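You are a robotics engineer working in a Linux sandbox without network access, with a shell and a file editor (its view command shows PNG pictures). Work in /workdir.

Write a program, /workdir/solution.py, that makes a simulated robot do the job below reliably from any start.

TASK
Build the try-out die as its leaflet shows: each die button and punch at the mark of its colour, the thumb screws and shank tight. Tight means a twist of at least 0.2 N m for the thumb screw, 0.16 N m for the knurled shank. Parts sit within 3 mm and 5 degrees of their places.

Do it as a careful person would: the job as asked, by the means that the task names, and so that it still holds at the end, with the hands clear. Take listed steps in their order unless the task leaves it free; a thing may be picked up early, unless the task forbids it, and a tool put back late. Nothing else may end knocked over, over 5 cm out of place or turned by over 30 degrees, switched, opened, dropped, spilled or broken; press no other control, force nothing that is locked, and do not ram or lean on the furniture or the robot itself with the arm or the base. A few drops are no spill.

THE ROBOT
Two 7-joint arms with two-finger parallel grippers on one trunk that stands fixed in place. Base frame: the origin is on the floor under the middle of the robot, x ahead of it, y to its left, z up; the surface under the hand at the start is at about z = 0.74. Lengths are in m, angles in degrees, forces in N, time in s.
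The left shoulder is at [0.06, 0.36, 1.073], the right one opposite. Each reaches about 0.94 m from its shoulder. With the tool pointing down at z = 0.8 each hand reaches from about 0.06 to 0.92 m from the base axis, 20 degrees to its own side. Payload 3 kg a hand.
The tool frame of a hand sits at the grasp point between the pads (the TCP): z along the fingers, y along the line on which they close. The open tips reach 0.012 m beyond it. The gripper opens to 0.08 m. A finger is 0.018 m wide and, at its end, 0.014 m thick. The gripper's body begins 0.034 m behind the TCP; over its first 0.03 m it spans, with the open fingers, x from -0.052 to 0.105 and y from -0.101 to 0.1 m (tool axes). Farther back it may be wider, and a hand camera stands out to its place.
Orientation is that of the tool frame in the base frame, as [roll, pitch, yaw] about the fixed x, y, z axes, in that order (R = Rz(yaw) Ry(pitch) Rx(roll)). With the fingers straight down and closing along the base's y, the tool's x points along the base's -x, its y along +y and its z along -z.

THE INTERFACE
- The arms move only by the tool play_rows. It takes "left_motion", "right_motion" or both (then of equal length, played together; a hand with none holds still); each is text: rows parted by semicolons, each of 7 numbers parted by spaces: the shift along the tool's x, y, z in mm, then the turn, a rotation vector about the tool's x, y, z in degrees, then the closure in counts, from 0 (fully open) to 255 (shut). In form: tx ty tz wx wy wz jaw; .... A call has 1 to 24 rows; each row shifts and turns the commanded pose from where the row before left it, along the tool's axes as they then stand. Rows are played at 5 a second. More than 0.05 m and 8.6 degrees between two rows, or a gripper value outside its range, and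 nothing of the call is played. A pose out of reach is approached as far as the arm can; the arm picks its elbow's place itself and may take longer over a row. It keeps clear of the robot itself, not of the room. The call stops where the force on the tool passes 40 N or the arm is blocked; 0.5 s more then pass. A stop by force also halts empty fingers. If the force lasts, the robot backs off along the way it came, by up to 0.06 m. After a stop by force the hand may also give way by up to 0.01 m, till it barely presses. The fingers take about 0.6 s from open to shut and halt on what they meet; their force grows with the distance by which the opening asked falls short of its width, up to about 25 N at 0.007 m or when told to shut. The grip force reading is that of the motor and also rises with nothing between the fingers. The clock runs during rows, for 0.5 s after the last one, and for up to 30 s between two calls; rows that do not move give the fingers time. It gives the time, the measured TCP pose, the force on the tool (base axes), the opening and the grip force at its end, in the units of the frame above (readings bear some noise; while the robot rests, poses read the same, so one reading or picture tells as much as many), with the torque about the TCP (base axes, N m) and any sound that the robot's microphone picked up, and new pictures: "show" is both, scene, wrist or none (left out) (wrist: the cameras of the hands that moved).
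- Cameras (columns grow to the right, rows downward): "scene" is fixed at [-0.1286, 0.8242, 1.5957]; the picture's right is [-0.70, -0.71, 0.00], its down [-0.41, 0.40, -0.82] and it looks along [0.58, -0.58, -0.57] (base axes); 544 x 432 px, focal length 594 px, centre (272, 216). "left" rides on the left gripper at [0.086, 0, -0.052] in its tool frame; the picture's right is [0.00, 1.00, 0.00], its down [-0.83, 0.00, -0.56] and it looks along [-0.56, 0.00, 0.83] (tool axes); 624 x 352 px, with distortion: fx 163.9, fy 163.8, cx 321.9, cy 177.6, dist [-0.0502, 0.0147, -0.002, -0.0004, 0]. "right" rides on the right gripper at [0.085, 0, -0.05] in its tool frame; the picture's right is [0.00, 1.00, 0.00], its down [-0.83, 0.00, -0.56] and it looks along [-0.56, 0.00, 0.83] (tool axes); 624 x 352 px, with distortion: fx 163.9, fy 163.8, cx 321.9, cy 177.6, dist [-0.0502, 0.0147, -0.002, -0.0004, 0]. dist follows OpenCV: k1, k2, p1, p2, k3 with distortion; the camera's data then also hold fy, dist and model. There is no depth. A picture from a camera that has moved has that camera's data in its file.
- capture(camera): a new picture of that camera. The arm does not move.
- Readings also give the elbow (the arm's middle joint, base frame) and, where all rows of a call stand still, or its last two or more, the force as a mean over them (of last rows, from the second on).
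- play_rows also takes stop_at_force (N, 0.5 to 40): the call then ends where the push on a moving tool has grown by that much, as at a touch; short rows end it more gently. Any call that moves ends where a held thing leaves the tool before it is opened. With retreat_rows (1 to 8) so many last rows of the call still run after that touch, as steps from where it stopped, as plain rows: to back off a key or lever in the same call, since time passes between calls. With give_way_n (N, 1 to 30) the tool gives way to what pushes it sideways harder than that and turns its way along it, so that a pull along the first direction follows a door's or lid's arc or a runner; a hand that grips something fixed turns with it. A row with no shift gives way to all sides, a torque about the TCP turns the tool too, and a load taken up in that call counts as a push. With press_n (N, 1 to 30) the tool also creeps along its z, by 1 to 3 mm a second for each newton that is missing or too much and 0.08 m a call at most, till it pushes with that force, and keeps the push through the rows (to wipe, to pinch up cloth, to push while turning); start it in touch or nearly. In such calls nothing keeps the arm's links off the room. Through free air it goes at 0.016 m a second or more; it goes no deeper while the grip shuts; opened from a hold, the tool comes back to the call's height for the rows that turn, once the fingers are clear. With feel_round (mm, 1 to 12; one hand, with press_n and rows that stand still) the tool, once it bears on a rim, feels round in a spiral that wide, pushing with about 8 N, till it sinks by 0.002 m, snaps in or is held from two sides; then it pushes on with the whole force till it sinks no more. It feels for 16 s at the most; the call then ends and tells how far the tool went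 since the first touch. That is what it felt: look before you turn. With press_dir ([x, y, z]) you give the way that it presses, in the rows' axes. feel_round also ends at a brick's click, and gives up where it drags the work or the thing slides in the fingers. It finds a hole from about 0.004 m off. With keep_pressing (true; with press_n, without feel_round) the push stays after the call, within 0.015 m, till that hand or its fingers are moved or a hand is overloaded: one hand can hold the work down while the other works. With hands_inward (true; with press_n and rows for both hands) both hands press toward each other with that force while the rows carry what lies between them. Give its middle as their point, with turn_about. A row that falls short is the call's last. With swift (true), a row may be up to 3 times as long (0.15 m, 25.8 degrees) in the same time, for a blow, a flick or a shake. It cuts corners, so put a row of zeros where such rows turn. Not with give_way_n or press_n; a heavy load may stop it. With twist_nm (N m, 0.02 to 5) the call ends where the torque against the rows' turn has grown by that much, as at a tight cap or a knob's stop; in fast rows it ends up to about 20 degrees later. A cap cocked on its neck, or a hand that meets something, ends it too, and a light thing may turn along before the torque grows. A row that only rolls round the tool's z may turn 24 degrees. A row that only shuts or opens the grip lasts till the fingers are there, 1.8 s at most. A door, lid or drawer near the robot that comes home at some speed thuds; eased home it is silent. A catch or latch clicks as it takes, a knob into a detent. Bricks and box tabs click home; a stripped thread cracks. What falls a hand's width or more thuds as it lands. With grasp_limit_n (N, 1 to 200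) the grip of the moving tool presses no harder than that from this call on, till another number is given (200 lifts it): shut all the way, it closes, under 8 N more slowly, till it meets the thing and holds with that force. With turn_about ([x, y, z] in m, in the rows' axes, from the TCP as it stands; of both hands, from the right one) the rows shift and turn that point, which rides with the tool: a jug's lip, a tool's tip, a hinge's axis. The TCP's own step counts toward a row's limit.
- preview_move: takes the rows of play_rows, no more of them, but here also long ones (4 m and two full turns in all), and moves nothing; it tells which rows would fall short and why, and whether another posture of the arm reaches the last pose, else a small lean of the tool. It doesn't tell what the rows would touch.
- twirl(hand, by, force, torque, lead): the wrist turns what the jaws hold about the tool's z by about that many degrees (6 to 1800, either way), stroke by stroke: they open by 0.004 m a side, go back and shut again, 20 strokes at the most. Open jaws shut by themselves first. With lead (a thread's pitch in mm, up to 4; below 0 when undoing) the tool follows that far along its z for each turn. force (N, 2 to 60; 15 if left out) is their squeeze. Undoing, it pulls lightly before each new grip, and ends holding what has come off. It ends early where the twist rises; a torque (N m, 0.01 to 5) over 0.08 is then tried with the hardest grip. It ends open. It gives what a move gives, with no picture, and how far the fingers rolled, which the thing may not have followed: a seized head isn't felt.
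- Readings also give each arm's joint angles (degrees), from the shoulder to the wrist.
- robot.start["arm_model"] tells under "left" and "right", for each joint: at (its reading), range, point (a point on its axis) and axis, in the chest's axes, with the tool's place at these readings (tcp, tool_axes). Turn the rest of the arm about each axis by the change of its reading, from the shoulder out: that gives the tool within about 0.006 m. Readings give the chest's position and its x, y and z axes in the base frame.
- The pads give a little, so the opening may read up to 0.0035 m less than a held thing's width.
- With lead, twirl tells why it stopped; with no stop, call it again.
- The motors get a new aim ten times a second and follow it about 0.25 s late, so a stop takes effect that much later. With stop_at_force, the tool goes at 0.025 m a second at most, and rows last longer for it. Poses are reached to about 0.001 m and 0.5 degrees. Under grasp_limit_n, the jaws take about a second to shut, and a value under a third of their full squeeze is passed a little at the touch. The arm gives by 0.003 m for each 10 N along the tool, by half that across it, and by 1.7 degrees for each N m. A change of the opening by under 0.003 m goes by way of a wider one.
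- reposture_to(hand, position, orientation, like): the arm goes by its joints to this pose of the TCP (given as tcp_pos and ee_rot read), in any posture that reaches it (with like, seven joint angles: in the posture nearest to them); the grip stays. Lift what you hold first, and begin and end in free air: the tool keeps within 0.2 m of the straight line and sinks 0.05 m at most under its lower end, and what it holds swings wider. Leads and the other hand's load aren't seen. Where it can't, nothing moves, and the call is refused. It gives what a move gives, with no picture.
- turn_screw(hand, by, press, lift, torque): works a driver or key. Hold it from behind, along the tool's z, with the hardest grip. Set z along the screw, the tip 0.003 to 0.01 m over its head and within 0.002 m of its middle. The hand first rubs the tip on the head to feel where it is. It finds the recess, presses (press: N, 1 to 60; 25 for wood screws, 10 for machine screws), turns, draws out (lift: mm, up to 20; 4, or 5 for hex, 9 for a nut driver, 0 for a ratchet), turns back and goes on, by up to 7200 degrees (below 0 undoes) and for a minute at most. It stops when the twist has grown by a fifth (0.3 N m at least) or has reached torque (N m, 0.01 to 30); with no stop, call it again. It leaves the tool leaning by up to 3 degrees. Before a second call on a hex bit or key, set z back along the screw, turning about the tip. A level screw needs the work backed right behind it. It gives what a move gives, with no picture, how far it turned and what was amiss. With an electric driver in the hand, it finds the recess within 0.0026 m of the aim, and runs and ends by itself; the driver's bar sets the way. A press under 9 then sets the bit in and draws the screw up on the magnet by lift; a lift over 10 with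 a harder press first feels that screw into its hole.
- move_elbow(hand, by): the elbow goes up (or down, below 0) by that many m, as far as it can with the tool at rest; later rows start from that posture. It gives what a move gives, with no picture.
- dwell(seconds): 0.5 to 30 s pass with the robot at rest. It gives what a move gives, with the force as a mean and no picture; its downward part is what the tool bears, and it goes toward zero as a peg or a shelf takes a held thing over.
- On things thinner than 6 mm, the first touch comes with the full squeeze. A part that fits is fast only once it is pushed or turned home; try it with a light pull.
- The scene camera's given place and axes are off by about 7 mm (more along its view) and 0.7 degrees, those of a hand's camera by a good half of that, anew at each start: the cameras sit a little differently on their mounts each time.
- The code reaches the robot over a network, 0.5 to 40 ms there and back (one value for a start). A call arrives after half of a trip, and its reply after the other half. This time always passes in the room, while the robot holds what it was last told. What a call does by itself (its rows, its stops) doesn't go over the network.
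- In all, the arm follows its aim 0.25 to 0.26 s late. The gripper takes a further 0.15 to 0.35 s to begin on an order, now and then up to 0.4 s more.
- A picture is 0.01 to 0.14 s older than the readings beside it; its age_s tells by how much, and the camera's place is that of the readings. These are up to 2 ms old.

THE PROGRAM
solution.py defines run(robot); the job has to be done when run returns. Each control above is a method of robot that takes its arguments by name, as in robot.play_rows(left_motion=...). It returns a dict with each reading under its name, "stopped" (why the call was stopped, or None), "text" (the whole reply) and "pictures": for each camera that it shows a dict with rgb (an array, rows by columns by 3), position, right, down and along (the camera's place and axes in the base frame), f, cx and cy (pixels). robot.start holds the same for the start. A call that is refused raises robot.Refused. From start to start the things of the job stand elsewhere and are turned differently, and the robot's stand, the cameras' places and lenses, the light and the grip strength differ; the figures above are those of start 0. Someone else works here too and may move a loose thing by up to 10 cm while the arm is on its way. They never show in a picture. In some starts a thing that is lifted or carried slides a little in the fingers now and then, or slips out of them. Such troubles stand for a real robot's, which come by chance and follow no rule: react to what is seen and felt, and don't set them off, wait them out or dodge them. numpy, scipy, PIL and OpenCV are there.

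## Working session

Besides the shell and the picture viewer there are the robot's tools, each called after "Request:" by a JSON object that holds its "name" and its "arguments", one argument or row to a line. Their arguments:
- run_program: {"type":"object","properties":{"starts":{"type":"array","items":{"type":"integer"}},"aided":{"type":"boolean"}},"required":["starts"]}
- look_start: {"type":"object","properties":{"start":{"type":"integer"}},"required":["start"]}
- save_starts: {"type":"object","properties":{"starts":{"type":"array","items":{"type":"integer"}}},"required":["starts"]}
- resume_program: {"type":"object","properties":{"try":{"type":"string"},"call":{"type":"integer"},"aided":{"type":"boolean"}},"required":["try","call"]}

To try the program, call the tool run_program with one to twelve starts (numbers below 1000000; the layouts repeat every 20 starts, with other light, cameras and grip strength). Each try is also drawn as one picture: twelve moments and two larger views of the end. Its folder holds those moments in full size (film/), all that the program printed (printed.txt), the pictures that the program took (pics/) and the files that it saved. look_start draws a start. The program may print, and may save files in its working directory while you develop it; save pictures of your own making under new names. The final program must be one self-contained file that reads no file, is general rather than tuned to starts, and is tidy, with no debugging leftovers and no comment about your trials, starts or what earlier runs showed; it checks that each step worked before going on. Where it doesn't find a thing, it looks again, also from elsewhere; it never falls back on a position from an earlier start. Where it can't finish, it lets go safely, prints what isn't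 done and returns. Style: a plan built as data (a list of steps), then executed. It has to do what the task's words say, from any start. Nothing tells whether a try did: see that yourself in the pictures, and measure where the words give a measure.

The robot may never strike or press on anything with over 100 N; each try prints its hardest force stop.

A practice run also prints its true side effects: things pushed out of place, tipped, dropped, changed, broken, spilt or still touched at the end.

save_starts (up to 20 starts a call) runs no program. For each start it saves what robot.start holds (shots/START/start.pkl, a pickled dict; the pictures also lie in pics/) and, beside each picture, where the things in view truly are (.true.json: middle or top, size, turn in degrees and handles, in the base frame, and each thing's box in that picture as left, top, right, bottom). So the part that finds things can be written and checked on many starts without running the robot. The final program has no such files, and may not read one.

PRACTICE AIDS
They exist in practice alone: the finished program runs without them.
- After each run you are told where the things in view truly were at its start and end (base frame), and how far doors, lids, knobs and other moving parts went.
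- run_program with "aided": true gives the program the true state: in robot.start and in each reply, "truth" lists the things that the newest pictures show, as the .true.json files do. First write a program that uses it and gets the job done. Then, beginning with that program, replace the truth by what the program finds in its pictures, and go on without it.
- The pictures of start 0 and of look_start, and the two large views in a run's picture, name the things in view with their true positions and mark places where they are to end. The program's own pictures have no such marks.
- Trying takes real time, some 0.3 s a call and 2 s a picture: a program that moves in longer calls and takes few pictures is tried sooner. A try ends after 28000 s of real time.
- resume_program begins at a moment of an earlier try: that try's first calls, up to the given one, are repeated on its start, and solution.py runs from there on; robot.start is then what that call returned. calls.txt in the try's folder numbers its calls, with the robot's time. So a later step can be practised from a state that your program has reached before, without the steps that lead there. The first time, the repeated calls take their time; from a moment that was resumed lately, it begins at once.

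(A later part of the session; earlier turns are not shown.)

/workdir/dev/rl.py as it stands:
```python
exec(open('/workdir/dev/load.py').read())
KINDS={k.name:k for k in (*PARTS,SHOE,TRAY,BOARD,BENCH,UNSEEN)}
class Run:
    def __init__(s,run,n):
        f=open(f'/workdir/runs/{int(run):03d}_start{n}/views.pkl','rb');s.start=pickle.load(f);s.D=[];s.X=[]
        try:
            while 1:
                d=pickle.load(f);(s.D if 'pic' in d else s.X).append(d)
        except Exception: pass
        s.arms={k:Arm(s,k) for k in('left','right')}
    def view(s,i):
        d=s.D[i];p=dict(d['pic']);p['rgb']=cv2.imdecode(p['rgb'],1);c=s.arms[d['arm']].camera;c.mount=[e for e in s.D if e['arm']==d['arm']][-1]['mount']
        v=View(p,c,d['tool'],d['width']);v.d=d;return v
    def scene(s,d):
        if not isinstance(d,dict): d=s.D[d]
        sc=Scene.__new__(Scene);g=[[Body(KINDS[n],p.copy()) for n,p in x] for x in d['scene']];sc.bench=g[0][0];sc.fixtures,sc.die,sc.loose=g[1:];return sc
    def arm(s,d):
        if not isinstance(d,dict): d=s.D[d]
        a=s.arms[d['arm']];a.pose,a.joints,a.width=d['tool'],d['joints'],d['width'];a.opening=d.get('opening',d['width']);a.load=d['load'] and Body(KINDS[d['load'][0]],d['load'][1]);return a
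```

```bash
cd /workdir && cat src/50_scene.py; head -c 600 src/90_network.py; echo; cat dev/extra.py dev/mk.sh dev/p2.py dev/ed.py; ls dev
```

```text
# ------------------------------------------------------------------ what stands where

def resting_poses(kind, place):
    """Rough poses in which a part may rest with its middle or its head at a place."""
    shape = kind.shape
    if kind.is_round:
        ways = [np.eye(4)] + [turn("z", a) @ turn("y", 90) for a in range(0, 180 if kind.ends_alike else 360, 20)]
        ways += [turn("x", 180)] * (not kind.ends_alike)
        ways += [turn("z", a) @ turn("y", lean) for a in range(0, 360, 45) for lean in (50, 120) if not kind.stands]
        anchors, levels = (shape.middle, UP * (shape.high[2] - 4 * MM)), (0, 12 * MM)
    else:
        ways, anchors, levels = [turn("z", a) for a in range(0, 180, 10)], (shape.middle,), (0, 12 * MM, 22 * MM)
    poses = []
    for way, anchor in itertools.product(ways, anchors):
        pose = shifted(way, place - apply(way, anchor))
        lowest = apply(pose, shape.hull)[:, 2].min()
        poses += [pose] + [shifted(pose, UP * (BENCH_Z + level - lowest)) for level in levels]
    return np.array(poses)


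def find_bench(views):
    """The pose, facing the robot, at which the bench covers the most of what looks like it and the least of the room."""
    ticks = np.arange(-100, 101) * 0.015
    grid, patch = lattice(ticks, ticks, [BENCH_Z])[:, :, 0], lattice(ticks[55:-55], ticks[55:-55], [-MM / 2])[:, :, 0]
    backdrops = [Backdrop(view, []) for view in views]
    votes = np.max([[backdrop.evidence(grid, colour)[1] for backdrop in backdrops] for colour in (SLATE, GREEN, BLUE)], 0)
    ayes, noes, options = np.maximum(votes.max(0), 0), np.clip(-votes.sum(0), 0, 1), []
    for spin in (turn("z", angle) for angle in np.arange(-120, 120, 1.5)):
        whole, in_view = (1.0 * (Body(kind, spin).distance(patch) < 0) for kind in (BENCH, BENCH_IN_VIEW))
        scores = (cv2.filter2D(ayes, -1, whole) - cv2.filter2D(noes, -1, in_view)) * (grid @ spin[:3, 0] > 0.4)
        options.append((scores.max(), shifted(spin, grid.reshape(-1, 3)[scores.argmax()])))
    score, pose = max(options, key=lambda option: option[0])
    if score < 400:
        raise Trouble("the bench is not in sight")
    return pose


def find_flat(kind, backdrops, grid):
    """The best pose of a large thing that stands flat at the height of the bench."""
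    places = sightings(kind.colour, backdrops, grid, (6, 6, 0))[:2]
    if not len(places):
        raise Trouble(f"the {kind.name} is not in sight")
    seeds = np.array([frame((*place[:2], BENCH_Z)) @ turn("z", a) for place in places for a in range(0, 360, 10)])
    play = kind.shape.reach / MM / 8
    return best_poses(kind, seeds, freedom(play, play, yaw=6), backdrops, [], 20)[0]


def by_gold_mark(body, backdrops):
    """The body's pose or that pose turned end for end, whichever puts its first mark on something gold."""
    (x0, x1), (y0, y1), (z, _) = body.shape.marks[0]
    patch = lattice(np.linspace(x0 - 3 * MM, x1 + 3 * MM, 9), np.linspace(y0 - 4 * MM, y1 + 4 * MM, 9), [z + MM])

    def warmth(pose):
        points, total = apply(pose, patch[:, :, 0]), 0
        for backdrop in backdrops:
            light = backdrop.view.light_at(backdrop.view.project(points))[backdrop.evidence(points, GOLD)[0]]
            total += np.sum(light[:, 0] > 2 * light[:, 2])
        return total

    return max((body.pose, body.pose @ turn("z", 180)), key=warmth)


def facing(backdrops, place, count=5):
    """The nearest views that have a place in sight."""
    clear = [backdrop for backdrop in backdrops if backdrop.evidence(place[None] + UP * 5 * MM, ORANGE)[1][0]]
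    return sorted(clear or backdrops, key=lambda backdrop: norm(backdrop.eye - place))[:count]


class Scene:
    """All that is known of the room, the tray and board, the die (its shoe first) and the loose parts."""

    def __init__(self, views):
        self.bench = Body(BENCH, find_bench(views))
        self.fixtures, self.die, self.loose = [Body(UNSEEN, self.bench.pose)], [], []

    @property
    def room(self):
        return [self.bench, Body(LEAFLET_STAND, self.bench.pose @ LEAFLET_ON_BENCH), Body(WALLS, self.bench.pose)]

    @property
    def missing(self):
        """How many parts have not been found."""
        return (collections.Counter(PARTS) - collections.Counter(body.kind for body in self.die + self.loose)).total()

    def bodies(self, but=()):
        return [body for body in (*self.room, *self.fixtures, *self.die, *self.loose) if body not in but]

    def from_front_edge(self, points):
        return apply(inverse(self.bench.pose), points)[..., 0] - BENCH.shape.low[0]

    def from_edges(self, points):
        return np.min((BENCH.shape.high - np.abs(apply(inverse(self.bench.pose), points)))[..., :2], -1)

    def grid(self, spacing, heights, place=None, radius=1.0):
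        """Points over the bench, or over the piece of it round a place."""
        middle = np.zeros(3) if place is None else apply(inverse(self.bench.pose), place)
        middle = np.clip(middle, BENCH.shape.low, BENCH.shape.high)
        low, high = np.maximum(middle - radius, BENCH.shape.low), np.minimum(middle + radius, BENCH.shape.high)
        return apply(self.bench.pose, lattice(spread(low[0], high[0], spacing), spread(low[1], high[1], spacing), heights))

    def find_fixtures(self, views):
        """Finds the tray, the board and the shoe, and from them how the cameras sit on the hands."""
        backdrops, found = [Backdrop(view, self.room[:2]) for view in views], []
        for kind in TRAY, BOARD, SHOE:
            body = Body(kind, find_flat(kind, backdrops, self.grid(0.01, [0.015])))
            if kind is BOARD:
                body.pose = max((body.pose @ turn("z", a) for a in (0, 90)), key=lambda pose: abs(pose[:, 0] @ self.bench.pose[:, 0]))
            if kind is SHOE:
                body.pose = by_gold_mark(body, backdrops)
            found.append(body)
            for backdrop in backdrops:
                backdrop.add(body)
        cameras = list(dict.fromkeys(view.camera for view in views))
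        align([([body], freedom(10, 10, yaw=3)) for body in found], views, [], np.geomspace(8, 1.5, 30), cameras)
        align([([self.bench], freedom(20, 20, yaw=3))], views, found + self.room[1:2], (16, 12, 8, 6, 4, 2))
        self.fixtures, self.die = found[:2], found[2:]

    def find_die(self, views, others=()):
        """Makes the poses of the shoe and of all that is fitted to it agree with new views."""
        shoe, before, others = self.die[0], self.die[0].pose, [*self.bodies(but=self.die), *others]
        if lock_on(self.die, freedom(6, 6, yaw=4), views, others) < 0.45:
            move_together(self.die, before)
            pose = find_flat(SHOE, [Backdrop(view, others) for view in views], self.grid(0.01, [0.02], shoe.middle, 0.2))
            pose = max((pose, pose @ turn("z", 180)), key=lambda pose: pose[:, 0] @ before[:, 0])
            if lock_on(self.die, freedom(6, 6, yaw=4), views, others, [pose]) < 0.4:
                move_together(self.die, before)
                raise Trouble("the die shoe is not where it was")
        plates = [body for body in self.die if not body.kind.is_round]
        align([([plate], freedom(0.3, 0.3, yaw=0.2)) for plate in plates], views, others + self.die, (2, 1.5, 1.5))

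    def confirm_die(self, view, held):
        """Checks in one view, past a part in the hand, that the die stands where it did."""
        plates = [body for body in self.die if not body.kind.is_round]
        others = [*self.bodies(but=self.die), held]
        areas = [coverage(plate.kind, plate.pose[None], [Backdrop(view, [*self.bodies(but=[plate]), held])], plate.middle)
                 for plate in plates]
        score, whole = np.sum(areas, (0, 2))
        if score < -0.2 * whole - 150 * MM ** 2:
            raise Trouble("the die shoe is not where it was")
        align([(self.die, freedom(0.3, 0.3, yaw=0.1))], [view], others, (2, 1.5, 1.5))

    def went_down(self, part, views):
        """Whether a part is where it is expected: neither gone, nor cocked, nor stuck higher up."""
        others = self.bodies(but=[part])
        backdrops = [Backdrop(view, others) for view in views]

        def merit(change):
            trial = Body(part.kind, part.pose @ change)
            align([([trial], freedom(0.15, 0.15, yaw=0.2))], views, others, (2, 1.5, 1.5))
            area = coverage(part.kind, trial.pose[None], backdrops, part.middle)[0][0]
            return max(area, 0) * agreement([trial], views, others)

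        right = [frame(UP * height * MM) for height in (0, 1, 2)]
        wrong = [frame(UP * height * MM) for height in (5, 8, 11, 15, 20)]
        wrong += [frame(UP * 2 * MM) @ turn("z", a) @ turn("y", 16) for a in range(0, 360, 30) if part.kind.is_round]
        is_down = max(map(merit, wrong)) < 1.05 * max(map(merit, right)) + 10 * MM ** 2
        align([([part], freedom(0.3, 0.3, yaw=0.2))], views, others, (2, 1.5, 1.5))
        return is_down and likeness(part, backdrops) > (-0.15 if part.kind.colour == BLACK else 0.15)

    def find_parts(self, views, place=None, radius=1.0):
        """Finds the loose parts anew, all over the bench or round a place."""
        doubted = [part for part in self.loose if place is None or norm((part.middle - place)[:2]) < radius]
        backdrops = [Backdrop(view, self.bodies(but=doubted)) for view in views]
        self.loose = [part for part in self.loose if part not in doubted]
        grid = self.grid(4 * MM, np.arange(6, 126, 6) * MM, place, radius + 0.02)
        unfitted = collections.Counter(PARTS) - collections.Counter(body.kind for body in self.die)
        for colour in sorted({kind.colour for kind in unfitted}):
            kinds = [kind for kind in unfitted.elements() if kind.colour == colour]
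            places = (sightings(colour, backdrops, grid, (1, 1, 1)) if kinds[0].is_round
                      else sightings(colour, backdrops, grid[::3, ::3], (2, 2, 1)))
            self.find_colour(kinds, places, backdrops, doubted)
        for part in doubted:
            if (sum(other.kind is part.kind for other in self.loose) < unfitted[part.kind] and likeness(part, backdrops) > -0.1
                    and all(norm(part.middle - other.middle) > 15 * MM for other in self.loose)):
                self.loose.append(part)

    def find_colour(self, kinds, places, backdrops, former):
        """Explains the sightings of one colour by parts of these kinds, the part that explains the most first."""
        def merit(part, near, place, support):
            return plausibility(part.kind, part.pose[None], near, place, support)[0]

        offers, bodies = [], self.bodies()
        for place, kind in itertools.product(places[:2 * len(kinds) + 1], dict.fromkeys(kinds)):
            near = facing(backdrops, place)
            support = [body for body in bodies if body.distance(place) < 2 * kind.shape.reach + 0.02] or [self.bench]
            free = freedom(5, 5, 4, 15, 15, 15) if kind.is_round else freedom(15, 15, 4, 2, 2, 6)
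            poses = best_poses(kind, resting_poses(kind, place), free, near, support)[:3]
            poses += [part.pose for part in former if part.kind is kind and part.distance(place) < 0.01]
            offers += [(Body(kind, pose), near, place, support) for pose in poses]
        while offers := [offer for offer in offers if offer[0].kind in kinds and is_there(*offer[:2]) and merit(*offer) > 0]:
            favourite, near, *where = max(offers, key=lambda offer: merit(*offer))
            rivals = [part for part, *_ in offers if norm(part.middle - favourite.middle) < 0.025
                      and merit(part, near, *where) > 0.65 * merit(favourite, near, *where)]
            views = [backdrop.view for backdrop in near]
            shares = {part: self.sharpen(part, views) for part in rivals}
            part = max(rivals, key=lambda part: merit(part, near, *where) * shares[part])
            offers = [offer for offer in offers if offer[0] not in rivals]
            is_extra = sum(other.kind is part.kind for other in self.die + self.loose) >= PARTS.count(part.kind)
            if shares[part] > (0.5 if is_extra else 0.25):
                if len(part.shape.marks):
                    part.pose = by_gold_mark(part, near)
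                kinds.remove(part.kind)
                self.loose.append(part)
                for backdrop in backdrops:
                    backdrop.add(part)

    def sharpen(self, part, views):
        """Lays a part's edges on those in the views and sets it on what bears it. Gives the agreement."""
        others, about_middle = self.bodies(but=[part]), frame(part.shape.middle)
        if not part.kind.is_round:
            lock_on([part], freedom(4, 4, 1, 1, 1, 2), views, others)
        align([([part], freedom(1, 1, 1, 3, 3, 3))], views, others, (3, 2, 2, 1.5, 1.5))
        if part.kind.ends_alike and part.tilt > 90:
            part.pose = part.pose @ about_middle @ turn("x", 180) @ inverse(about_middle)
        if np.radians(part.tilt) * part.shape.reach < (1.5 * MM if part.kind.stands else 0.8 * MM):
            part.pose = frame(part.middle) @ turn("z", heading(part.pose[:, 0])) @ inverse(about_middle)
        poses = np.array([shifted(part.pose, UP * height) for height in np.linspace(4 * MM, -4 * MM, 21)])
        gaps = np.min([body.gaps(part.shape, poses, MM) for body in others], 0)
        if borne := np.argmax(gaps < min(gaps[0], 0) - 0.2 * MM):
            part.pose = poses[borne - 1]
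        align([([part], freedom(1, 1, yaw=2))], views, others, (2, 1.5, 1.5))
        return agreement([part], views, others)


# ------------------------------------------------------------------ the weights of network(), packed

NETWORK = """
eNpEu9ey41iapbmhtQZBLY5y91BZXV3WI8z6si/G5mFnXqCtRlR1ZkaEh7sfP5JaSxCE1mIPM6u6B0YjQZAGkJvrX+tbF8Qd5TYWqFMELUyuM66LcNtjtnrO
A+TVPxhermzpJHGatXbZ9PbmXjWXNH9o41ZAQB5VoSUgHq9mBlOxPwQpZ+fVKc876Kg0CuUCZ0MsokbmjssI3sKTsmiS/arh+dm5cpeosNL4i1v5TVIsqKhI
eAZKka9+nGmCW6Fuk5YKr9SplE/P75FPjdKTlOCKKeQFJ8Mm2kUOjt92l5A2G/jFR/CgUFCKqKJMiFsJqv08ziSQA6tjN52Zehvd38Pttoq4uXWAJEPmVA4N
1upkbbokUiZaJfiWYPM4KtDr1ncKNKsqUc2FB+dAOmVykI/38TesdrnZkcOjGOsH5whZyTmTsMybJzxtpgoTmsgUElOfQIskvCGhP8idnLWZqulTam2NOX


# ---- dev only: cut-off
class _Cut(Exception): pass
_rec=Job.recover
def _r(s):
    T=[x.split(':')[0] for x in _S['trouble'] if 'slipped' not in x]
    if (len(T)>2 and T[-1]==T[-2]==T[-3]) or _S['t']>3500: raise _Cut()
    _rec(s)
Job.recover=_r
_ins=Job.inspect
def _n(s,*a):
    if _S['t']>3600: raise _Cut()
    return _ins(s,*a)
Job.inspect=_n
cd /workdir; cat src/*.py dev/logtail.py "$@" > solution.py; python -m py_compile solution.py
# kinematic dry run of the plan; N or N:seed (one part dropped at random)
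exec(open('/workdir/dev/p1.py').read().split("\nif __name__")[0])
recognise=lambda rgb:(None,None)
Scene.find_die=lambda *a:None
Scene.went_down=lambda *a:True
class Dry(Job):
    def __init__(s,arms,S): s.arms,s.scene,s.fitted,s.o=arms,S,{},[]
    def inspect(s,kind,near): return min((p for p in s.scene.loose if p.kind is kind),key=lambda p:norm(p.middle-near)),[]
    def look_at(s,*a): return []
    def take(s,part,views,T): s.T,s.part,s.tilt=T,part,part.tilt;s.scene.loose.remove(part)
    def put(s,arm,place):
        T=s.T;c,g,f=plan_release(arm,T.hold,T.width,T.target,s.scene.bodies());goal=T.target.poses[g];seat=isinstance(place,Seat)
        arm.pose=shifted(T.grasp,T.way_out[-1]);arm.joints=arm.linkage.solve([arm.pose])[0][0];arm.width=T.width;arm.opening=0;arm.load=Body(s.part.kind,T.hold);bad=''
        try: route(arm,shifted(goal,UP*(T.target.slide+.015))@inverse(T.hold),s.scene)
        except Trouble: bad=' NOROUTE'
        if T.cost>7 or not seat or bad: s.o.append(f"{short(s.part.kind)}{' T%.0f'%s.tilt*int(s.tilt>5)} {arm.name[0]}{T.cost:.0f} w{T.width/MM:.0f} L{lean(T.grasp):.0f}/{lean(goal@inverse(T.hold)):.0f}"+(f' f{f/MM:.0f}' if seat else f' >{(goal[:3,3]/MM).round().astype(int)} T{angle_between(goal[:3,2],UP):.0f}')+bad)
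        s.scene.loose.append(Body(s.part.kind,goal))
    def push(s,part,T):
        st,sh=T.grasp,T.way_out[0];s.o.append(f'PUSH {short(part.kind)} {(sh[:2]/MM).round()} L{lean(st):.0f}');part.pose=shifted(part.pose,sh-unit(sh)*.004)
if __name__=='__main__':
 for n in map(int,sys.argv[1:]):
    arms,S,o=dragged(n);J=Dry(arms,S);T0=time.process_time()
    for seat in SEATS+[SHANK_SEAT]:
        try: J.fit(seat)
        except Trouble as e:
            J.o.append('FAIL '+str(e));pickle.dump([[(b.kind.name,b.pose) for b in g] for g in (S.die,S.loose)],open(f'/tmp/fail{n}.pkl','wb'));p=J.inspect(seat.kind,seat.pose(S)[:3,3])[0];S.loose.remove(p);S.die.append(Body(seat.kind,seat.pose(S)))
    print(n,len(o),(S.die[0].pose[:2,3]/MM).round(),'%.0fs'%(time.process_time()-T0),' | '.join(J.o),flush=True)
def ed(f,*pairs):
    import glob
    f=glob.glob(f'/workdir/src/{f}*')[0] if '/' not in f else f;s=open(f).read()
    for a,b in zip(pairs[::2],pairs[1::2]):
        if isinstance(a,tuple):
            i=s.index(a[0]);j=s.index(a[1],i+1) if a[1] else len(s);s=s[:i]+b+s[j:]
        else:
            assert a in s,a;s=s.replace(a,b)
    open(f,'w').write(s)
arm0.py
ba.py
ba2.py
c1.py
c2.py
c3.py
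c4.py
cheat.py
d1.py
dims.py
e1.py
e2.py
e3.py
e4.py
e5.py
e6.py
e7.py
e8.py
e9.py
ed.py
exp_common.py
export.py
extra.py
gt.py
h1.py
h2.py
h3.py
label.py
lg.sh
lib0.py
load.py
logtail.py
m1.py
m2.py
m3.py
m4.py
m5.py
meas.py
mk.sh
mont.py
mv.py
p1.py
p2.py
par.sh
rl.py
shank.py
slips.py
summ.py
t1.py
t10.py
t11.py
t12.py
t2.py
t3.py
t4.py
t5.py
t6.py
t7.py
t8.py
t9.py
train.py
v0.py
why.py
```

```bash
cd /workdir && cat dev/logtail.py dev/lg.sh dev/p1.py; grep -h "twirl" runs/01[5-8]_*/log.txt | sed 's/.*STOP/STOP/' | cut -c1-200 | sort | uniq -c | sort -rn | head -20
```

```text
# ---- dev logging
import pickle as _pk,time as _tm,traceback as _tb,builtins as _bi
np.set_printoptions(precision=2,suppress=True,linewidth=200)
_L=open('log.txt','w');_V=open('views.pkl','wb');_S=dict(t=0,n=0,depth=0,truth=[],job=None,last=None,trouble=[])
def _log(*a): _bi.print('%6.1f'%_S['t'],'  '*_S['depth'],*a,file=_L,flush=True)
def print(*a): _log('PRINT',*a);_S['trouble'].append(' '.join(map(str,a))[:110])
def _pr(p): return '%s y%.1f t%.1f'%((p[:3,3]*1000).round(1),heading(p[:,0]),angle_between(p[:3,2],UP))
def _err(b):
    c=[t for t in _S['truth'] if t['name']==b.kind.name]
    if not c: return f'{b.kind.name} {_pr(b.pose)}'
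    t=min(c,key=lambda t:norm(b.middle-t['centre']));return f"{b.kind.name} {_pr(b.pose)} err {((b.middle-t['centre'])/MM).round(1)} trueT {t['tilt']}"
class _R:
    def __init__(s,r): s.r=r;s.start=r.start;s.Refused=r.Refused
    def __getattr__(s,n):
        def f(**k):
            r=getattr(s.r,n)(**k);_S['t']=r.get('t',_S['t'])
            if n=='capture':
                a=next(a for a in _S['job'].arms if a.name==k['camera']);p=dict(r['pictures'][a.name]);p['rgb']=cv2.imencode('.png',p['rgb'])[1];_S['truth']=r.get('truth') or [];sc=_S['job'].scene
                _pk.dump(dict(arm=a.name,pic=p,tool=a.pose,width=a.width,truth=r.get('truth'),joints=a.joints,t=_S['t'],mount=a.camera.mount,load=a.load and (a.load.kind.name,a.load.pose),
                  scene=sc and [[(b.kind.name,b.pose) for b in g] for g in ([sc.bench],sc.fixtures,sc.die,sc.loose)]),_V);_V.flush();_log('. view',_S['n']);_S['n']+=1
            elif n!='dwell':
                h=k.get('hand') or ('left' if 'left_motion' in k else 'right');o={a:b for a,b in k.items() if 'motion' not in a and a not in('hand','press_dir')};x=[l for l in r['text'].split('\n') if l and not l.startswith(('t:','left_','right_','chest','left joints','right joints','stops so'))]
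                _log('.',n[:5],h[0],k.get(h+'_motion','').count(';')+1,*[f'{a[:5]}={b}' for a,b in o.items()],(np.array(r[h+'_tcp_pos'])*1000).round(1),'F',r[h+'_wrist_force'],'w',round(r[h+'_grip_width']*1000,1),*([np.round(r[h+'_joint angles'])] if not o else []),*(['!!']+x if x else []))
            return r
        return f
def _wrap(owner,name,post=None):
    g=globals();f=g[name] if owner is None else getattr(owner,name)
    def w(*a,**k):
        t=_tm.process_time()
        if not post: _log(name,*[x.kind.name for x in a if hasattr(x,'kind')])
        _S['depth']+=1
        try: r=f(*a,**k)
        finally: _S['depth']-=1
        if post: _log(name,post(r,*a),'(%.1fs)'%(_tm.process_time()-t))
        return r
    if owner is None: g[name]=w
    else: setattr(owner,name,w)
for _n in 'take put let_go recover overview push'.split():
    if hasattr(Job,_n): _wrap(Job,_n)
_wrap(None,'plan_transfer',lambda T,arms,p,*a:_err(p)+(' BLOCKED' if T.cost>=BLOCKED else f' {T.arm.name} cost {T.cost:.1f} lean {angle_between(T.grasp[:3,2],-UP):.0f} hold {_pr(T.hold)} out {(np.array(T.way_out[-1])/MM).round()}'))
_wrap(None,'plan_push',lambda T,*a:f'{T.cost:.1f}'+(f' {_pr(T.grasp)} {(T.way_out[0]/MM).round()}' if T.arm and T.cost<99 else ''))
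_wrap(Scene,'confirm_die',lambda r,s,*a:_err(s.die[0]))
_wrap(None,'plan_drag',lambda r,*a:r)
_wrap(None,'plan_release',lambda r,*a:'cost %.1f fall %.0f'%(r[0],r[2]/MM)) if 0 else 0
_wrap(Scene,'find_die',lambda r,s,*a:_err(s.die[0]))
_wrap(Scene,'find_parts',lambda r,s,*a:'missing '+str([k.name for k in (collections.Counter(PARTS)-collections.Counter(b.kind for b in s.die+s.loose)).elements()]))
_wrap(Job,'check_load',lambda r,j,a,*x:_err(Body(a.load.kind,a.pose@a.load.pose))+' hold '+_pr(a.load.pose))
_wrap(Scene,'went_down',lambda r,s,p,v:f'{r} {_err(p)}')
_wrap(Job,'lower',lambda r,*a:r)
_wrap(Seat,'holds',lambda r,seat,p,sc:f'{r} {_err(p)} off {((p.middle-apply(seat.pose(sc),p.shape.middle))/MM).round(1)}')
_wrap(None,'lock_on',lambda r,b,*a:'%s %.2f'%(b[0].kind.name,r))
def _state(a,**k):
    sc=_S['job'].scene;return dict(arm=a.name,tool=a.pose,width=a.width,opening=a.opening,joints=a.joints,t=_S['t'],load=a.load and (a.load.kind.name,a.load.pose),scene=sc and [[(b.kind.name,b.pose) for b in g] for g in ([sc.bench],sc.fixtures,sc.die,sc.loose)],**k)
_route=route
def route(a,tg,sc):
    try: return _route(a,tg,sc)
    except Trouble: _pk.dump(_state(a,target=tg),_V);raise
_att=Job.attempt
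def _a(s,step):
    _log('STEP',step.name,'cpu %.0f'%_tm.process_time());return _att(s,step)
Job.attempt=_a
_init=Job.__init__
def _i(s,r): _S['job']=s;_init(s,r)
Job.__init__=_i
_run=run
def run(robot):
    _pk.dump(dict(robot.start),_V);t=_tm.process_time()
    try: _run(_R(robot))
    except Exception: _log(_tb.format_exc());_S['trouble'].append('CRASH '+_tb.format_exc()[-150:])
    _bi.print('cpu %.0f'%(_tm.process_time()-t),len(_S['trouble']),[x[:60] for x in _S['trouble'][-2:]])
# usage: lg.sh run start from to [q]   (q: hide motion lines)
f=/workdir/runs/$1_start$2/log.txt
sed -e 's/\(left\|right\) joints allow[^]]*\]//; s/stops so far: [0-9]*, the hardest at [0-9]* N//; s/!! *$//; s/the force on the tool//; s/(the readings.*//; s/; the commanded.*//; s/  */ /g; s/\. / /g; s/ ([0-9].[0-9]s)$//' $f | awk -v a=$3 -v b=$4 '$1>=a && $1<=b' | grep -v 'lock_on.*0\.[5-9]\|holds False\|missing \[\]' | { if [ -n "$5" ]; then grep -v ' view [0-9]' | grep -v 'play_[^!]*$\|move_\|find_die\|confirm_\|let_go$\|put$'; else cat; fi; } | cut -c1-170
exec(open('/workdir/dev/t9.py').read().split("if __name__")[0])
def lean(p): return angle_between(p[:3,2],-UP)
def short(k): return ''.join(w[0] for w in k.name.split())+('l' if 'plate' in k.name else '')
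def dragged(n):
    arms,views,S,G=scene_of(n,'none');S.loose=G;arms=list(arms.values());shoe=S.die[0];o=[]
    if n==11: next(g for g in G if g.kind is SHANK).pose=frame((.681,.114,.752))
    for k in range(3):
        d=plan_drag(arms,S)
        if not d: break
        post,sh=d
        for _ in range(10):
            lever,top=shoe.pose[:3,:3]@post,apply(shoe.pose,post);shoe.pose=frame(top+sh/10)@turn('z',np.degrees(np.cross(lever,sh/10)[2]/(lever@lever+SHOE_DRAG_RADIUS**2)))@frame(-top)@shoe.pose
        o.append((sh[:2]/MM).round())
    return arms,S,o
if __name__=='__main__':
 for n in map(int,sys.argv[1:]):
    arms,S,o=dragged(n);shoe=S.die[0];T0=time.time();head=' '.join(map(str,[n,*o,pr(shoe.pose)]));o=[]
    for seat in SEATS+[SHANK_SEAT]:
        part=min((p for p in S.loose if p.kind is seat.kind),key=lambda p:norm(p.middle-seat.pose(S)[:3,3]));t0=time.time();B=S.bodies(but=[part]);T=plan_transfer(arms,part,seat.target(S),B)
        def desc(T):
            if T.cost>=BLOCKED: return 'X'
            c,g,f=plan_release(T.arm,T.hold,T.width,T.target,B);return f"{T.arm.name[0]}{T.cost:.0f}({c:.0f}) L{lean(T.grasp):.0f}/{lean(T.target.poses[g]@inverse(T.hold)):.0f} f{f/MM:.0f}"+(' side' if len(T.way_out)>1 else '')
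        s=short(seat.kind)+(' T%.0f'%part.tilt if part.tilt>5 else '')+' '+desc(T)
        if T.cost>12:
            for tg in resting_places(part,S): s+=' > '+desc(plan_transfer(arms,part,tg,B))
        if T.cost>5.5 or time.time()-t0>8: o.append(s+' %.0fs'%(time.time()-t0))
        S.loose.remove(part);part.pose=seat.pose(S);S.die.append(part)
    print(head,'%.0fs'%(time.time()-T0),' | '.join(o),flush=True)
      1 3055.7  . twirl r 1 by=1080 force=15 torqu=0.25 lead=1.25 [ 591.6 -106.8  883.7] F [0.0, 1.0, 0.1] w 39.4 !! fingers rolled: 583.0 strokes: 7 stopped: the twist at the wrist rose to the torque asked f
      1 2987.3  . twirl r 1 by=1080 force=15 torqu=0.25 lead=1.25 [ 592.1 -106.9  882. ] F [0.0, -0.7, 0.1] w 38.7 !! fingers rolled: 1080.0 strokes: 7
      1 2815.2  . twirl r 1 by=1080 force=15 torqu=0.3 lead=1.0 [590.9 -59.4 866.8] F [0.2, 0.4, -1.2] w 37.8 !! fingers rolled: 235.0 strokes: 4 stopped: the twist at the wrist rose to the torque asked for
      1 2777.0  . twirl r 1 by=1080 force=15 torqu=0.3 lead=1.0 [591.  -59.5 867.5] F [-0.8, 0.5, -1.2] w 38.0 !! fingers rolled: 900.0 strokes: 6
      1 2713.5  . twirl r 1 by=1080 force=15 torqu=0.3 lead=1.0 [590.6 -59.2 868.9] F [0.6, -0.3, 0.9] w 38.0 !! fingers rolled: 1080.0 strokes: 7
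      1 2617.9  . twirl r 1 by=1080 force=15 torqu=0.3 lead=1.0 [ 593.4 -154.9  864.9] F [-0.4, 0.2, -0.3] w 37.7 !! fingers rolled: 224.0 strokes: 4 stopped: the twist at the wrist rose to the torque asked f
      1 2580.3  . twirl r 1 by=1080 force=15 torqu=0.3 lead=1.0 [ 592.2 -155.   864.9] F [-1.0, -1.0, -0.4] w 38.0 !! fingers rolled: 900.0 strokes: 6
      1 2516.3  . twirl r 1 by=1080 force=15 torqu=0.3 lead=1.0 [ 592.4 -154.9  867.8] F [-0.2, -0.7, 0.4] w 38.0 !! fingers rolled: 1070.0 strokes: 7
      1 2313.6  . twirl r 1 by=1080 force=15 torqu=0.25 lead=1.25 [ 593.1 -127.1  882.2] F [0.1, -0.3, -0.6] w 38.3 !! fingers rolled: 1041.0 strokes: 8 stopped: the twist at the wrist rose to the torque aske
      1 2263.3  . twirl r 1 by=1080 force=15 torqu=0.25 lead=1.25 [628.7  -7.7 882.7] F [-0.1, 0.1, 0.4] w 38.3 !! fingers rolled: 247.0 strokes: 4 stopped: the twist at the wrist rose to the torque asked for
      1 2224.2  . twirl r 1 by=1080 force=15 torqu=0.25 lead=1.25 [628.3  -8.2 882.2] F [-1.0, 0.1, 0.3] w 38.6 !! fingers rolled: 1070.0 strokes: 7
      1 2161.6  . twirl r 1 by=1080 force=15 torqu=0.25 lead=1.25 [ 652.4 -212.7  883.4] F [0.2, 0.3, -0.2] w 38.5 !! fingers rolled: 1040.0 strokes: 8 stopped: the twist at the wrist rose to the torque asked
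      1 2135.6  . twirl r 1 by=1080 force=15 torqu=0.3 lead=1.0 [585.8 -80.5 866.2] F [-0.6, 0.3, 0.4] w 37.7 !! fingers rolled: 210.0 strokes: 4 stopped: the twist at the wrist rose to the torque asked for
      1 2116.0  . twirl r 1 by=1080 force=15 torqu=0.25 lead=1.25 [627.  -52.3 884.5] F [-0.5, 0.2, 0.7] w 39.5 !! fingers rolled: 232.0 strokes: 4 stopped: the twist at the wrist rose to the torque asked for
      1 2100.0  . twirl r 1 by=1080 force=15 torqu=0.3 lead=1.0 [586.3 -79.8 866.7] F [-0.3, 0.8, -0.5] w 38.1 !! fingers rolled: 900.0 strokes: 6
      1 2079.4  . twirl r 1 by=1080 force=15 torqu=0.25 lead=1.25 [627.5 -51.7 883.9] F [-0.4, -0.2, -0.8] w 38.8 !! fingers rolled: 900.0 strokes: 6
      1 2067.6  . twirl l 1 by=1080 force=15 torqu=0.3 lead=1.0 [642.2  37.  866.1] F [0.1, 0.0, 0.3] w 37.8 !! fingers rolled: 231.0 strokes: 4 stopped: the twist at the wrist rose to the torque asked for
      1 2037.3  . twirl r 1 by=1080 force=15 torqu=0.3 lead=1.0 [585.8 -80.3 868.2] F [-0.5, 0.4, -0.3] w 38.0 !! fingers rolled: 1080.0 strokes: 7
      1 2029.0  . twirl l 1 by=1080 force=15 torqu=0.3 lead=1.0 [642.4  37.9 866.1] F [-0.3, 0.2, -0.5] w 38.2 !! fingers rolled: 900.0 strokes: 6
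      1 2013.4  . twirl r 1 by=1080 force=15 torqu=0.3 lead=1.0 [ 653.1 -165.6  866.5] F [0.0, -0.3, 0.0] w 38.7 !! fingers rolled: 292.0 strokes: 4 stopped: the twist at the wrist rose to the torque asked fo
```

```bash
cd /workdir && grep -h "twirl" runs/01[3-8]_*/log.txt | grep stopped | sed 's/.*torqu=\([0-9.]*\).*stopped:/\1/; s/stops so far.*//' | cut -c1-260 | sort | uniq -c | sort -rn | head -12; sh dev/lg.sh 018 50 0 4000 q | tail -50
```

```text
     19 0.3 the twist at the wrist rose to the torque asked for
      8 0.25 the twist at the wrist rose to the torque asked for
      2 0.3 it turns too hard, or the strokes slip, at about 0.28 N m
      1 0.3 it turns too hard, or the strokes slip, at about 0.27 N m
1904.0 plan_transfer thumb screw [713.6 -84.9 781.9] y-2.5 t179.5 err [ 0.5 -0.1 -0 ] trueT 180 BLOCKED
1904.0 plan_transfer thumb screw [713.6 -84.9 781.9] y-2.5 t179.5 err [ 0.5 -0.1 -0 ] trueT 180 BLOCKED
1904.0 plan_transfer thumb screw [713.6 -84.9 781.9] y-2.5 t179.5 err [ 0.5 -0.1 -0 ] trueT 180 BLOCKED
1904.0 plan_transfer thumb screw [713.6 -84.9 781.9] y-2.5 t179.5 err [ 0.5 -0.1 -0 ] trueT 180 BLOCKED
1904.0 plan_transfer thumb screw [713.6 -84.9 781.9] y-2.5 t179.5 err [ 0.5 -0.1 -0 ] trueT 180 BLOCKED
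1904.0 plan_transfer thumb screw [713.6 -84.9 781.9] y-2.5 t179.5 err [ 0.5 -0.1 -0 ] trueT 180 BLOCKED
1904.0 plan_push 11.4 [740.9 -70.9 788.5] y173.2 t158.0 [-17 -7 0.]
1904.0 push thumb screw
1954.5 plan_transfer thumb screw [713.1 -85.4 781.9] y2.9 t179.8 err [ 0 -0.4 -0.1] trueT 180 BLOCKED
1954.5 plan_transfer thumb screw [713.1 -85.4 781.9] y2.9 t179.8 err [ 0 -0.4 -0.1] trueT 180 BLOCKED
1954.5 plan_transfer thumb screw [713.1 -85.4 781.9] y2.9 t179.8 err [ 0 -0.4 -0.1] trueT 180 BLOCKED
1954.5 plan_transfer thumb screw [713.1 -85.4 781.9] y2.9 t179.8 err [ 0 -0.4 -0.1] trueT 180 BLOCKED
1954.5 plan_transfer thumb screw [713.1 -85.4 781.9] y2.9 t179.8 err [ 0 -0.4 -0.1] trueT 180 BLOCKED
1954.5 plan_transfer thumb screw [713.1 -85.4 781.9] y2.9 t179.8 err [ 0 -0.4 -0.1] trueT 180 BLOCKED
1954.5 plan_push 9.9 [741.2 -84.4 788.4] y164.6 t158.0 [-19 0 0.] (11.6s)
1954.5 push thumb screw
2006.5 plan_transfer thumb screw [713.6 -85.3 782.2] y2.1 t179.8 err [ 0.6 -0.3 0.2] trueT 180 BLOCKED
2006.5 plan_transfer thumb screw [713.6 -85.3 782.2] y2.1 t179.8 err [ 0.6 -0.3 0.2] trueT 180 BLOCKED
2006.5 plan_transfer thumb screw [713.6 -85.3 782.2] y2.1 t179.8 err [ 0.6 -0.3 0.2] trueT 180 BLOCKED
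2006.5 plan_transfer thumb screw [713.6 -85.3 782.2] y2.1 t179.8 err [ 0.6 -0.3 0.2] trueT 180 BLOCKED
2006.5 plan_transfer thumb screw [713.6 -85.3 782.2] y2.1 t179.8 err [ 0.6 -0.3 0.2] trueT 180 BLOCKED
2006.5 plan_transfer thumb screw [713.6 -85.3 782.2] y2.1 t179.8 err [ 0.6 -0.3 0.2] trueT 180 BLOCKED
2006.5 plan_push 9.2 [ 723.9 -114.3 788.7] y28.0 t158.0 [-16 30 0.]
2006.5 push thumb screw
2037.0 plan_transfer thumb screw [713.6 -84.7 782.4] y0.8 t179.1 err [ 0.7 -0 0.4] trueT 180 BLOCKED
2037.0 plan_transfer thumb screw [713.6 -84.7 782.4] y0.8 t179.1 err [ 0.7 -0 0.4] trueT 180 BLOCKED
2037.0 plan_transfer thumb screw [713.6 -84.7 782.4] y0.8 t179.1 err [ 0.7 -0 0.4] trueT 180 BLOCKED
2037.0 plan_transfer thumb screw [713.6 -84.7 782.4] y0.8 t179.1 err [ 0.7 -0 0.4] trueT 180 BLOCKED
2037.0 plan_transfer thumb screw [713.6 -84.7 782.4] y0.8 t179.1 err [ 0.7 -0 0.4] trueT 180 BLOCKED
2037.0 plan_transfer thumb screw [713.6 -84.7 782.4] y0.8 t179.1 err [ 0.7 -0 0.4] trueT 180 BLOCKED
2037.0 plan_push 9.9 [ 713.2 -116.1 788.9] y7.3 t158.0 [-8 63 0.]
2037.0 push thumb screw
2095.7 plan_transfer thumb screw [712.5 -83.4 782.2] y15.1 t179.3 err [0.3 0.4 0.2] trueT 180 BLOCKED
2095.7 plan_transfer thumb screw [712.5 -83.4 782.2] y15.1 t179.3 err [0.3 0.4 0.2] trueT 180 BLOCKED
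2095.7 plan_transfer thumb screw [712.5 -83.4 782.2] y15.1 t179.3 err [0.3 0.4 0.2] trueT 180 BLOCKED
2095.7 plan_transfer thumb screw [712.5 -83.4 782.2] y15.1 t179.3 err [0.3 0.4 0.2] trueT 180 BLOCKED
2095.7 plan_transfer thumb screw [712.5 -83.4 782.2] y15.1 t179.3 err [0.3 0.4 0.2] trueT 180 BLOCKED
2095.7 plan_transfer thumb screw [712.5 -83.4 782.2] y15.1 t179.3 err [0.3 0.4 0.2] trueT 180 BLOCKED
2095.7 plan_push 12.2 [ 709.6 -116 788.8] y-12.1 t158.0 [-1 19 0.] (11.3s)
2095.7 push thumb screw
2143.6 plan_transfer thumb screw [712.6 -84 782.2] y32.1 t179.5 err [ 0.7 -0.2 0.2] trueT 180 BLOCKED
2143.6 plan_transfer thumb screw [712.6 -84 782.2] y32.1 t179.5 err [ 0.7 -0.2 0.2] trueT 180 BLOCKED
2143.6 plan_transfer thumb screw [712.6 -84 782.2] y32.1 t179.5 err [ 0.7 -0.2 0.2] trueT 180 BLOCKED
2143.6 plan_transfer thumb screw [712.6 -84 782.2] y32.1 t179.5 err [ 0.7 -0.2 0.2] trueT 180 BLOCKED
2143.6 plan_transfer thumb screw [712.6 -84 782.2] y32.1 t179.5 err [ 0.7 -0.2 0.2] trueT 180 BLOCKED
2143.6 plan_transfer thumb screw [712.6 -84 782.2] y32.1 t179.5 err [ 0.7 -0.2 0.2] trueT 180 BLOCKED
2143.6 plan_push 11.3 [ 714.8 -115.1 788.8] y12.3 t158.0 [-14 63 0.]
2143.6 push thumb screw
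2167.8 PRINT fit the thumb screw: the thumb screw does not come to sit in its place
2167.8 Traceback (most recent call last):
```

```bash
cd /workdir && cat dev/slips.py | head -30; for r in 015 016 017 018; do OMP_NUM_THREADS=1 python dev/slips.py $r | cut -c1-250; done
```

```text
exec(open('/workdir/dev/rl.py').read())
import re
for f in sorted(glob.glob('runs/0[12][0-9]_*/log.txt')):
    r,n=f.split('/')[1].split('_start');L=open(f).read().split('\n');I=[i for i,l in enumerate(L) if 'PRINT' in l and 'slipped' in l]
    if not I or int(r)<int(sys.argv[1]): continue
    R=Run(r,n)
    for i in I:
        t=float(L[i].split()[0]);name=re.search(': the (.*) slipped',L[i])[1];m=next(l for l in L[i::-1] if 'play_' in l);p=np.array(re.search(r'\[(.*?)\]',m)[1].split(),float)
        bef=[d for d in R.D if d['t']<t][-1];aft=[d for d in R.D if d['t']>t]
        B=[x for x in bef['truth'] or [] if x['name']==name];b=min(B,key=lambda x:norm(np.array(x['centre'])-bef['tool'][:3,3])) if B else None
        A=[x for d in aft[:8] for x in d['truth'] or [] if x['name']==name and all(x['centre']!=y['centre'] for y in B if y is not b)]
        a=A[0] if A else None
        print(r,n,t,name,'at',p,'from',b and (b['centre'],b['tilt']),'to',a and ((np.array(a['centre'])*1000-p).round(),a['tilt'],'tool',((np.array(a['centre'])*1000-p)@bef['tool'][:3,:3]).round()[:2]))
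015 24 297.1 silver die button at [611.9 289.1 801.6] from ([0.611, 0.288, 0.762], 0) to (array([  8., -16., -42.]), 90, 'tool', array([ -3., -18.]))
015 32 779.5 guide plate at [ 763.2 -440.7  808.2] from ([0.763, -0.442, 0.767], 0) to (array([ -0.,  -0., -41.]), 0, 'tool', array([-7.,  0.]))
015 32 820.5 guide plate at [ 763.4 -441.5  823.6] from ([0.763, -0.441, 0.767], 0) to (array([  1.,   0., -57.]), 0, 'tool', array([-1., -1.]))
017 23 420.3 brass collar at [ 453.2 -436.5  875.3] from ([0.394, -0.348, 0.778], 0) to (array([  13.,   42., -127.]), 0, 'tool', array([-62.,  40.]))
017 23 1403.9 thumb screw at [ 421.6 -510.4  819.2] from ([0.459, -0.515, 0.782], 90) to (array([ 34., -75., -59.]), 114, 'tool', array([ 31., -59.]))
018 33 667.1 brass collar at [604.8 131.4 832.2] from ([0.576, 0.132, 0.778], 0) to (array([ 12., -11., -84.]), 180, 'tool', array([-9., 14.]))
018 33 1347.3 top plate at [ 664.5 -389.2  806.4] from ([0.665, -0.389, 0.775], 0) to (array([  4.,   0., -31.]), 0, 'tool', array([-0., -4.]))
018 33 1387.4 top plate at [ 667.7 -389.   802.9] from ([0.669, -0.389, 0.775], 0) to (array([  3.,  -1., -28.]), 0, 'tool', array([-1.,  4.]))
018 33 1436.8 top plate at [ 660.9 -296.1  870. ] from ([0.671, -0.39, 0.805], 1) to (array([  9., -64., -95.]), 0, 'tool', array([102., -11.]))
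018 33 1556.8 thumb screw at [705.7 152.3 899.4] from ([0.706, 0.154, 0.791], 1) to (array([   1.,    3., -138.]), 0, 'tool', array([26.,  2.]))
018 50 1278.7 thumb screw at [692.4  -5.3 807.4] from ([0.691, -0.005, 0.761], 0) to (array([ 10., -63., -46.]), 180, 'tool', array([ -2., -63.]))
017 23 420.3 brass collar at [ 453.2 -436.5  875.3] from ([0.394, -0.348, 0.778], 0) to (array([  13.,   42., -127.]), 0, 'tool', array([-62.,  40.]))
017 23 1403.9 thumb screw at [ 421.6 -510.4  819.2] from ([0.459, -0.515, 0.782], 90) to (array([ 34., -75., -59.]), 114, 'tool', array([ 31., -59.]))
018 33 667.1 brass collar at [604.8 131.4 832.2] from ([0.576, 0.132, 0.778], 0) to (array([ 12., -11., -84.]), 180, 'tool', array([-9., 14.]))
018 33 1347.3 top plate at [ 664.5 -389.2  806.4] from ([0.665, -0.389, 0.775], 0) to (array([  4.,   0., -31.]), 0, 'tool', array([-0., -4.]))
018 33 1387.4 top plate at [ 667.7 -389.   802.9] from ([0.669, -0.389, 0.775], 0) to (array([  3.,  -1., -28.]), 0, 'tool', array([-1.,  4.]))
018 33 1436.8 top plate at [ 660.9 -296.1  870. ] from ([0.671, -0.39, 0.805], 1) to (array([  9., -64., -95.]), 0, 'tool', array([102., -11.]))
018 33 1556.8 thumb screw at [705.7 152.3 899.4] from ([0.706, 0.154, 0.791], 1) to (array([   1.,    3., -138.]), 0, 'tool', array([26.,  2.]))
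018 50 1278.7 thumb screw at [692.4  -5.3 807.4] from ([0.691, -0.005, 0.761], 0) to (array([ 10., -63., -46.]), 180, 'tool', array([ -2., -63.]))
017 23 420.3 brass collar at [ 453.2 -436.5  875.3] from ([0.394, -0.348, 0.778], 0) to (array([  13.,   42., -127.]), 0, 'tool', array([-62.,  40.]))
017 23 1403.9 thumb screw at [ 421.6 -510.4  819.2] from ([0.459, -0.515, 0.782], 90) to (array([ 34., -75., -59.]), 114, 'tool', array([ 31., -59.]))
018 33 667.1 brass collar at [604.8 131.4 832.2] from ([0.576, 0.132, 0.778], 0) to (array([ 12., -11., -84.]), 180, 'tool', array([-9., 14.]))
018 33 1347.3 top plate at [ 664.5 -389.2  806.4] from ([0.665, -0.389, 0.775], 0) to (array([  4.,   0., -31.]), 0, 'tool', array([-0., -4.]))
018 33 1387.4 top plate at [ 667.7 -389.   802.9] from ([0.669, -0.389, 0.775], 0) to (array([  3.,  -1., -28.]), 0, 'tool', array([-1.,  4.]))
018 33 1436.8 top plate at [ 660.9 -296.1  870. ] from ([0.671, -0.39, 0.805], 1) to (array([  9., -64., -95.]), 0, 'tool', array([102., -11.]))
018 33 1556.8 thumb screw at [705.7 152.3 899.4] from ([0.706, 0.154, 0.791], 1) to (array([   1.,    3., -138.]), 0, 'tool', array([26.,  2.]))
018 50 1278.7 thumb screw at [692.4  -5.3 807.4] from ([0.691, -0.005, 0.761], 0) to (array([ 10., -63., -46.]), 180, 'tool', array([ -2., -63.]))
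018 33 667.1 brass collar at [604.8 131.4 832.2] from ([0.576, 0.132, 0.778], 0) to (array([ 12., -11., -84.]), 180, 'tool', array([-9., 14.]))
018 33 1347.3 top plate at [ 664.5 -389.2  806.4] from ([0.665, -0.389, 0.775], 0) to (array([  4.,   0., -31.]), 0, 'tool', array([-0., -4.]))
018 33 1387.4 top plate at [ 667.7 -389.   802.9] from ([0.669, -0.389, 0.775], 0) to (array([  3.,  -1., -28.]), 0, 'tool', array([-1.,  4.]))
018 33 1436.8 top plate at [ 660.9 -296.1  870. ] from ([0.671, -0.39, 0.805], 1) to (array([  9., -64., -95.]), 0, 'tool', array([102., -11.]))
018 33 1556.8 thumb screw at [705.7 152.3 899.4] from ([0.706, 0.154, 0.791], 1) to (array([   1.,    3., -138.]), 0, 'tool', array([26.,  2.]))
018 50 1278.7 thumb screw at [692.4  -5.3 807.4] from ([0.691, -0.005, 0.761], 0) to (array([ 10., -63., -46.]), 180, 'tool', array([ -2., -63.]))
```

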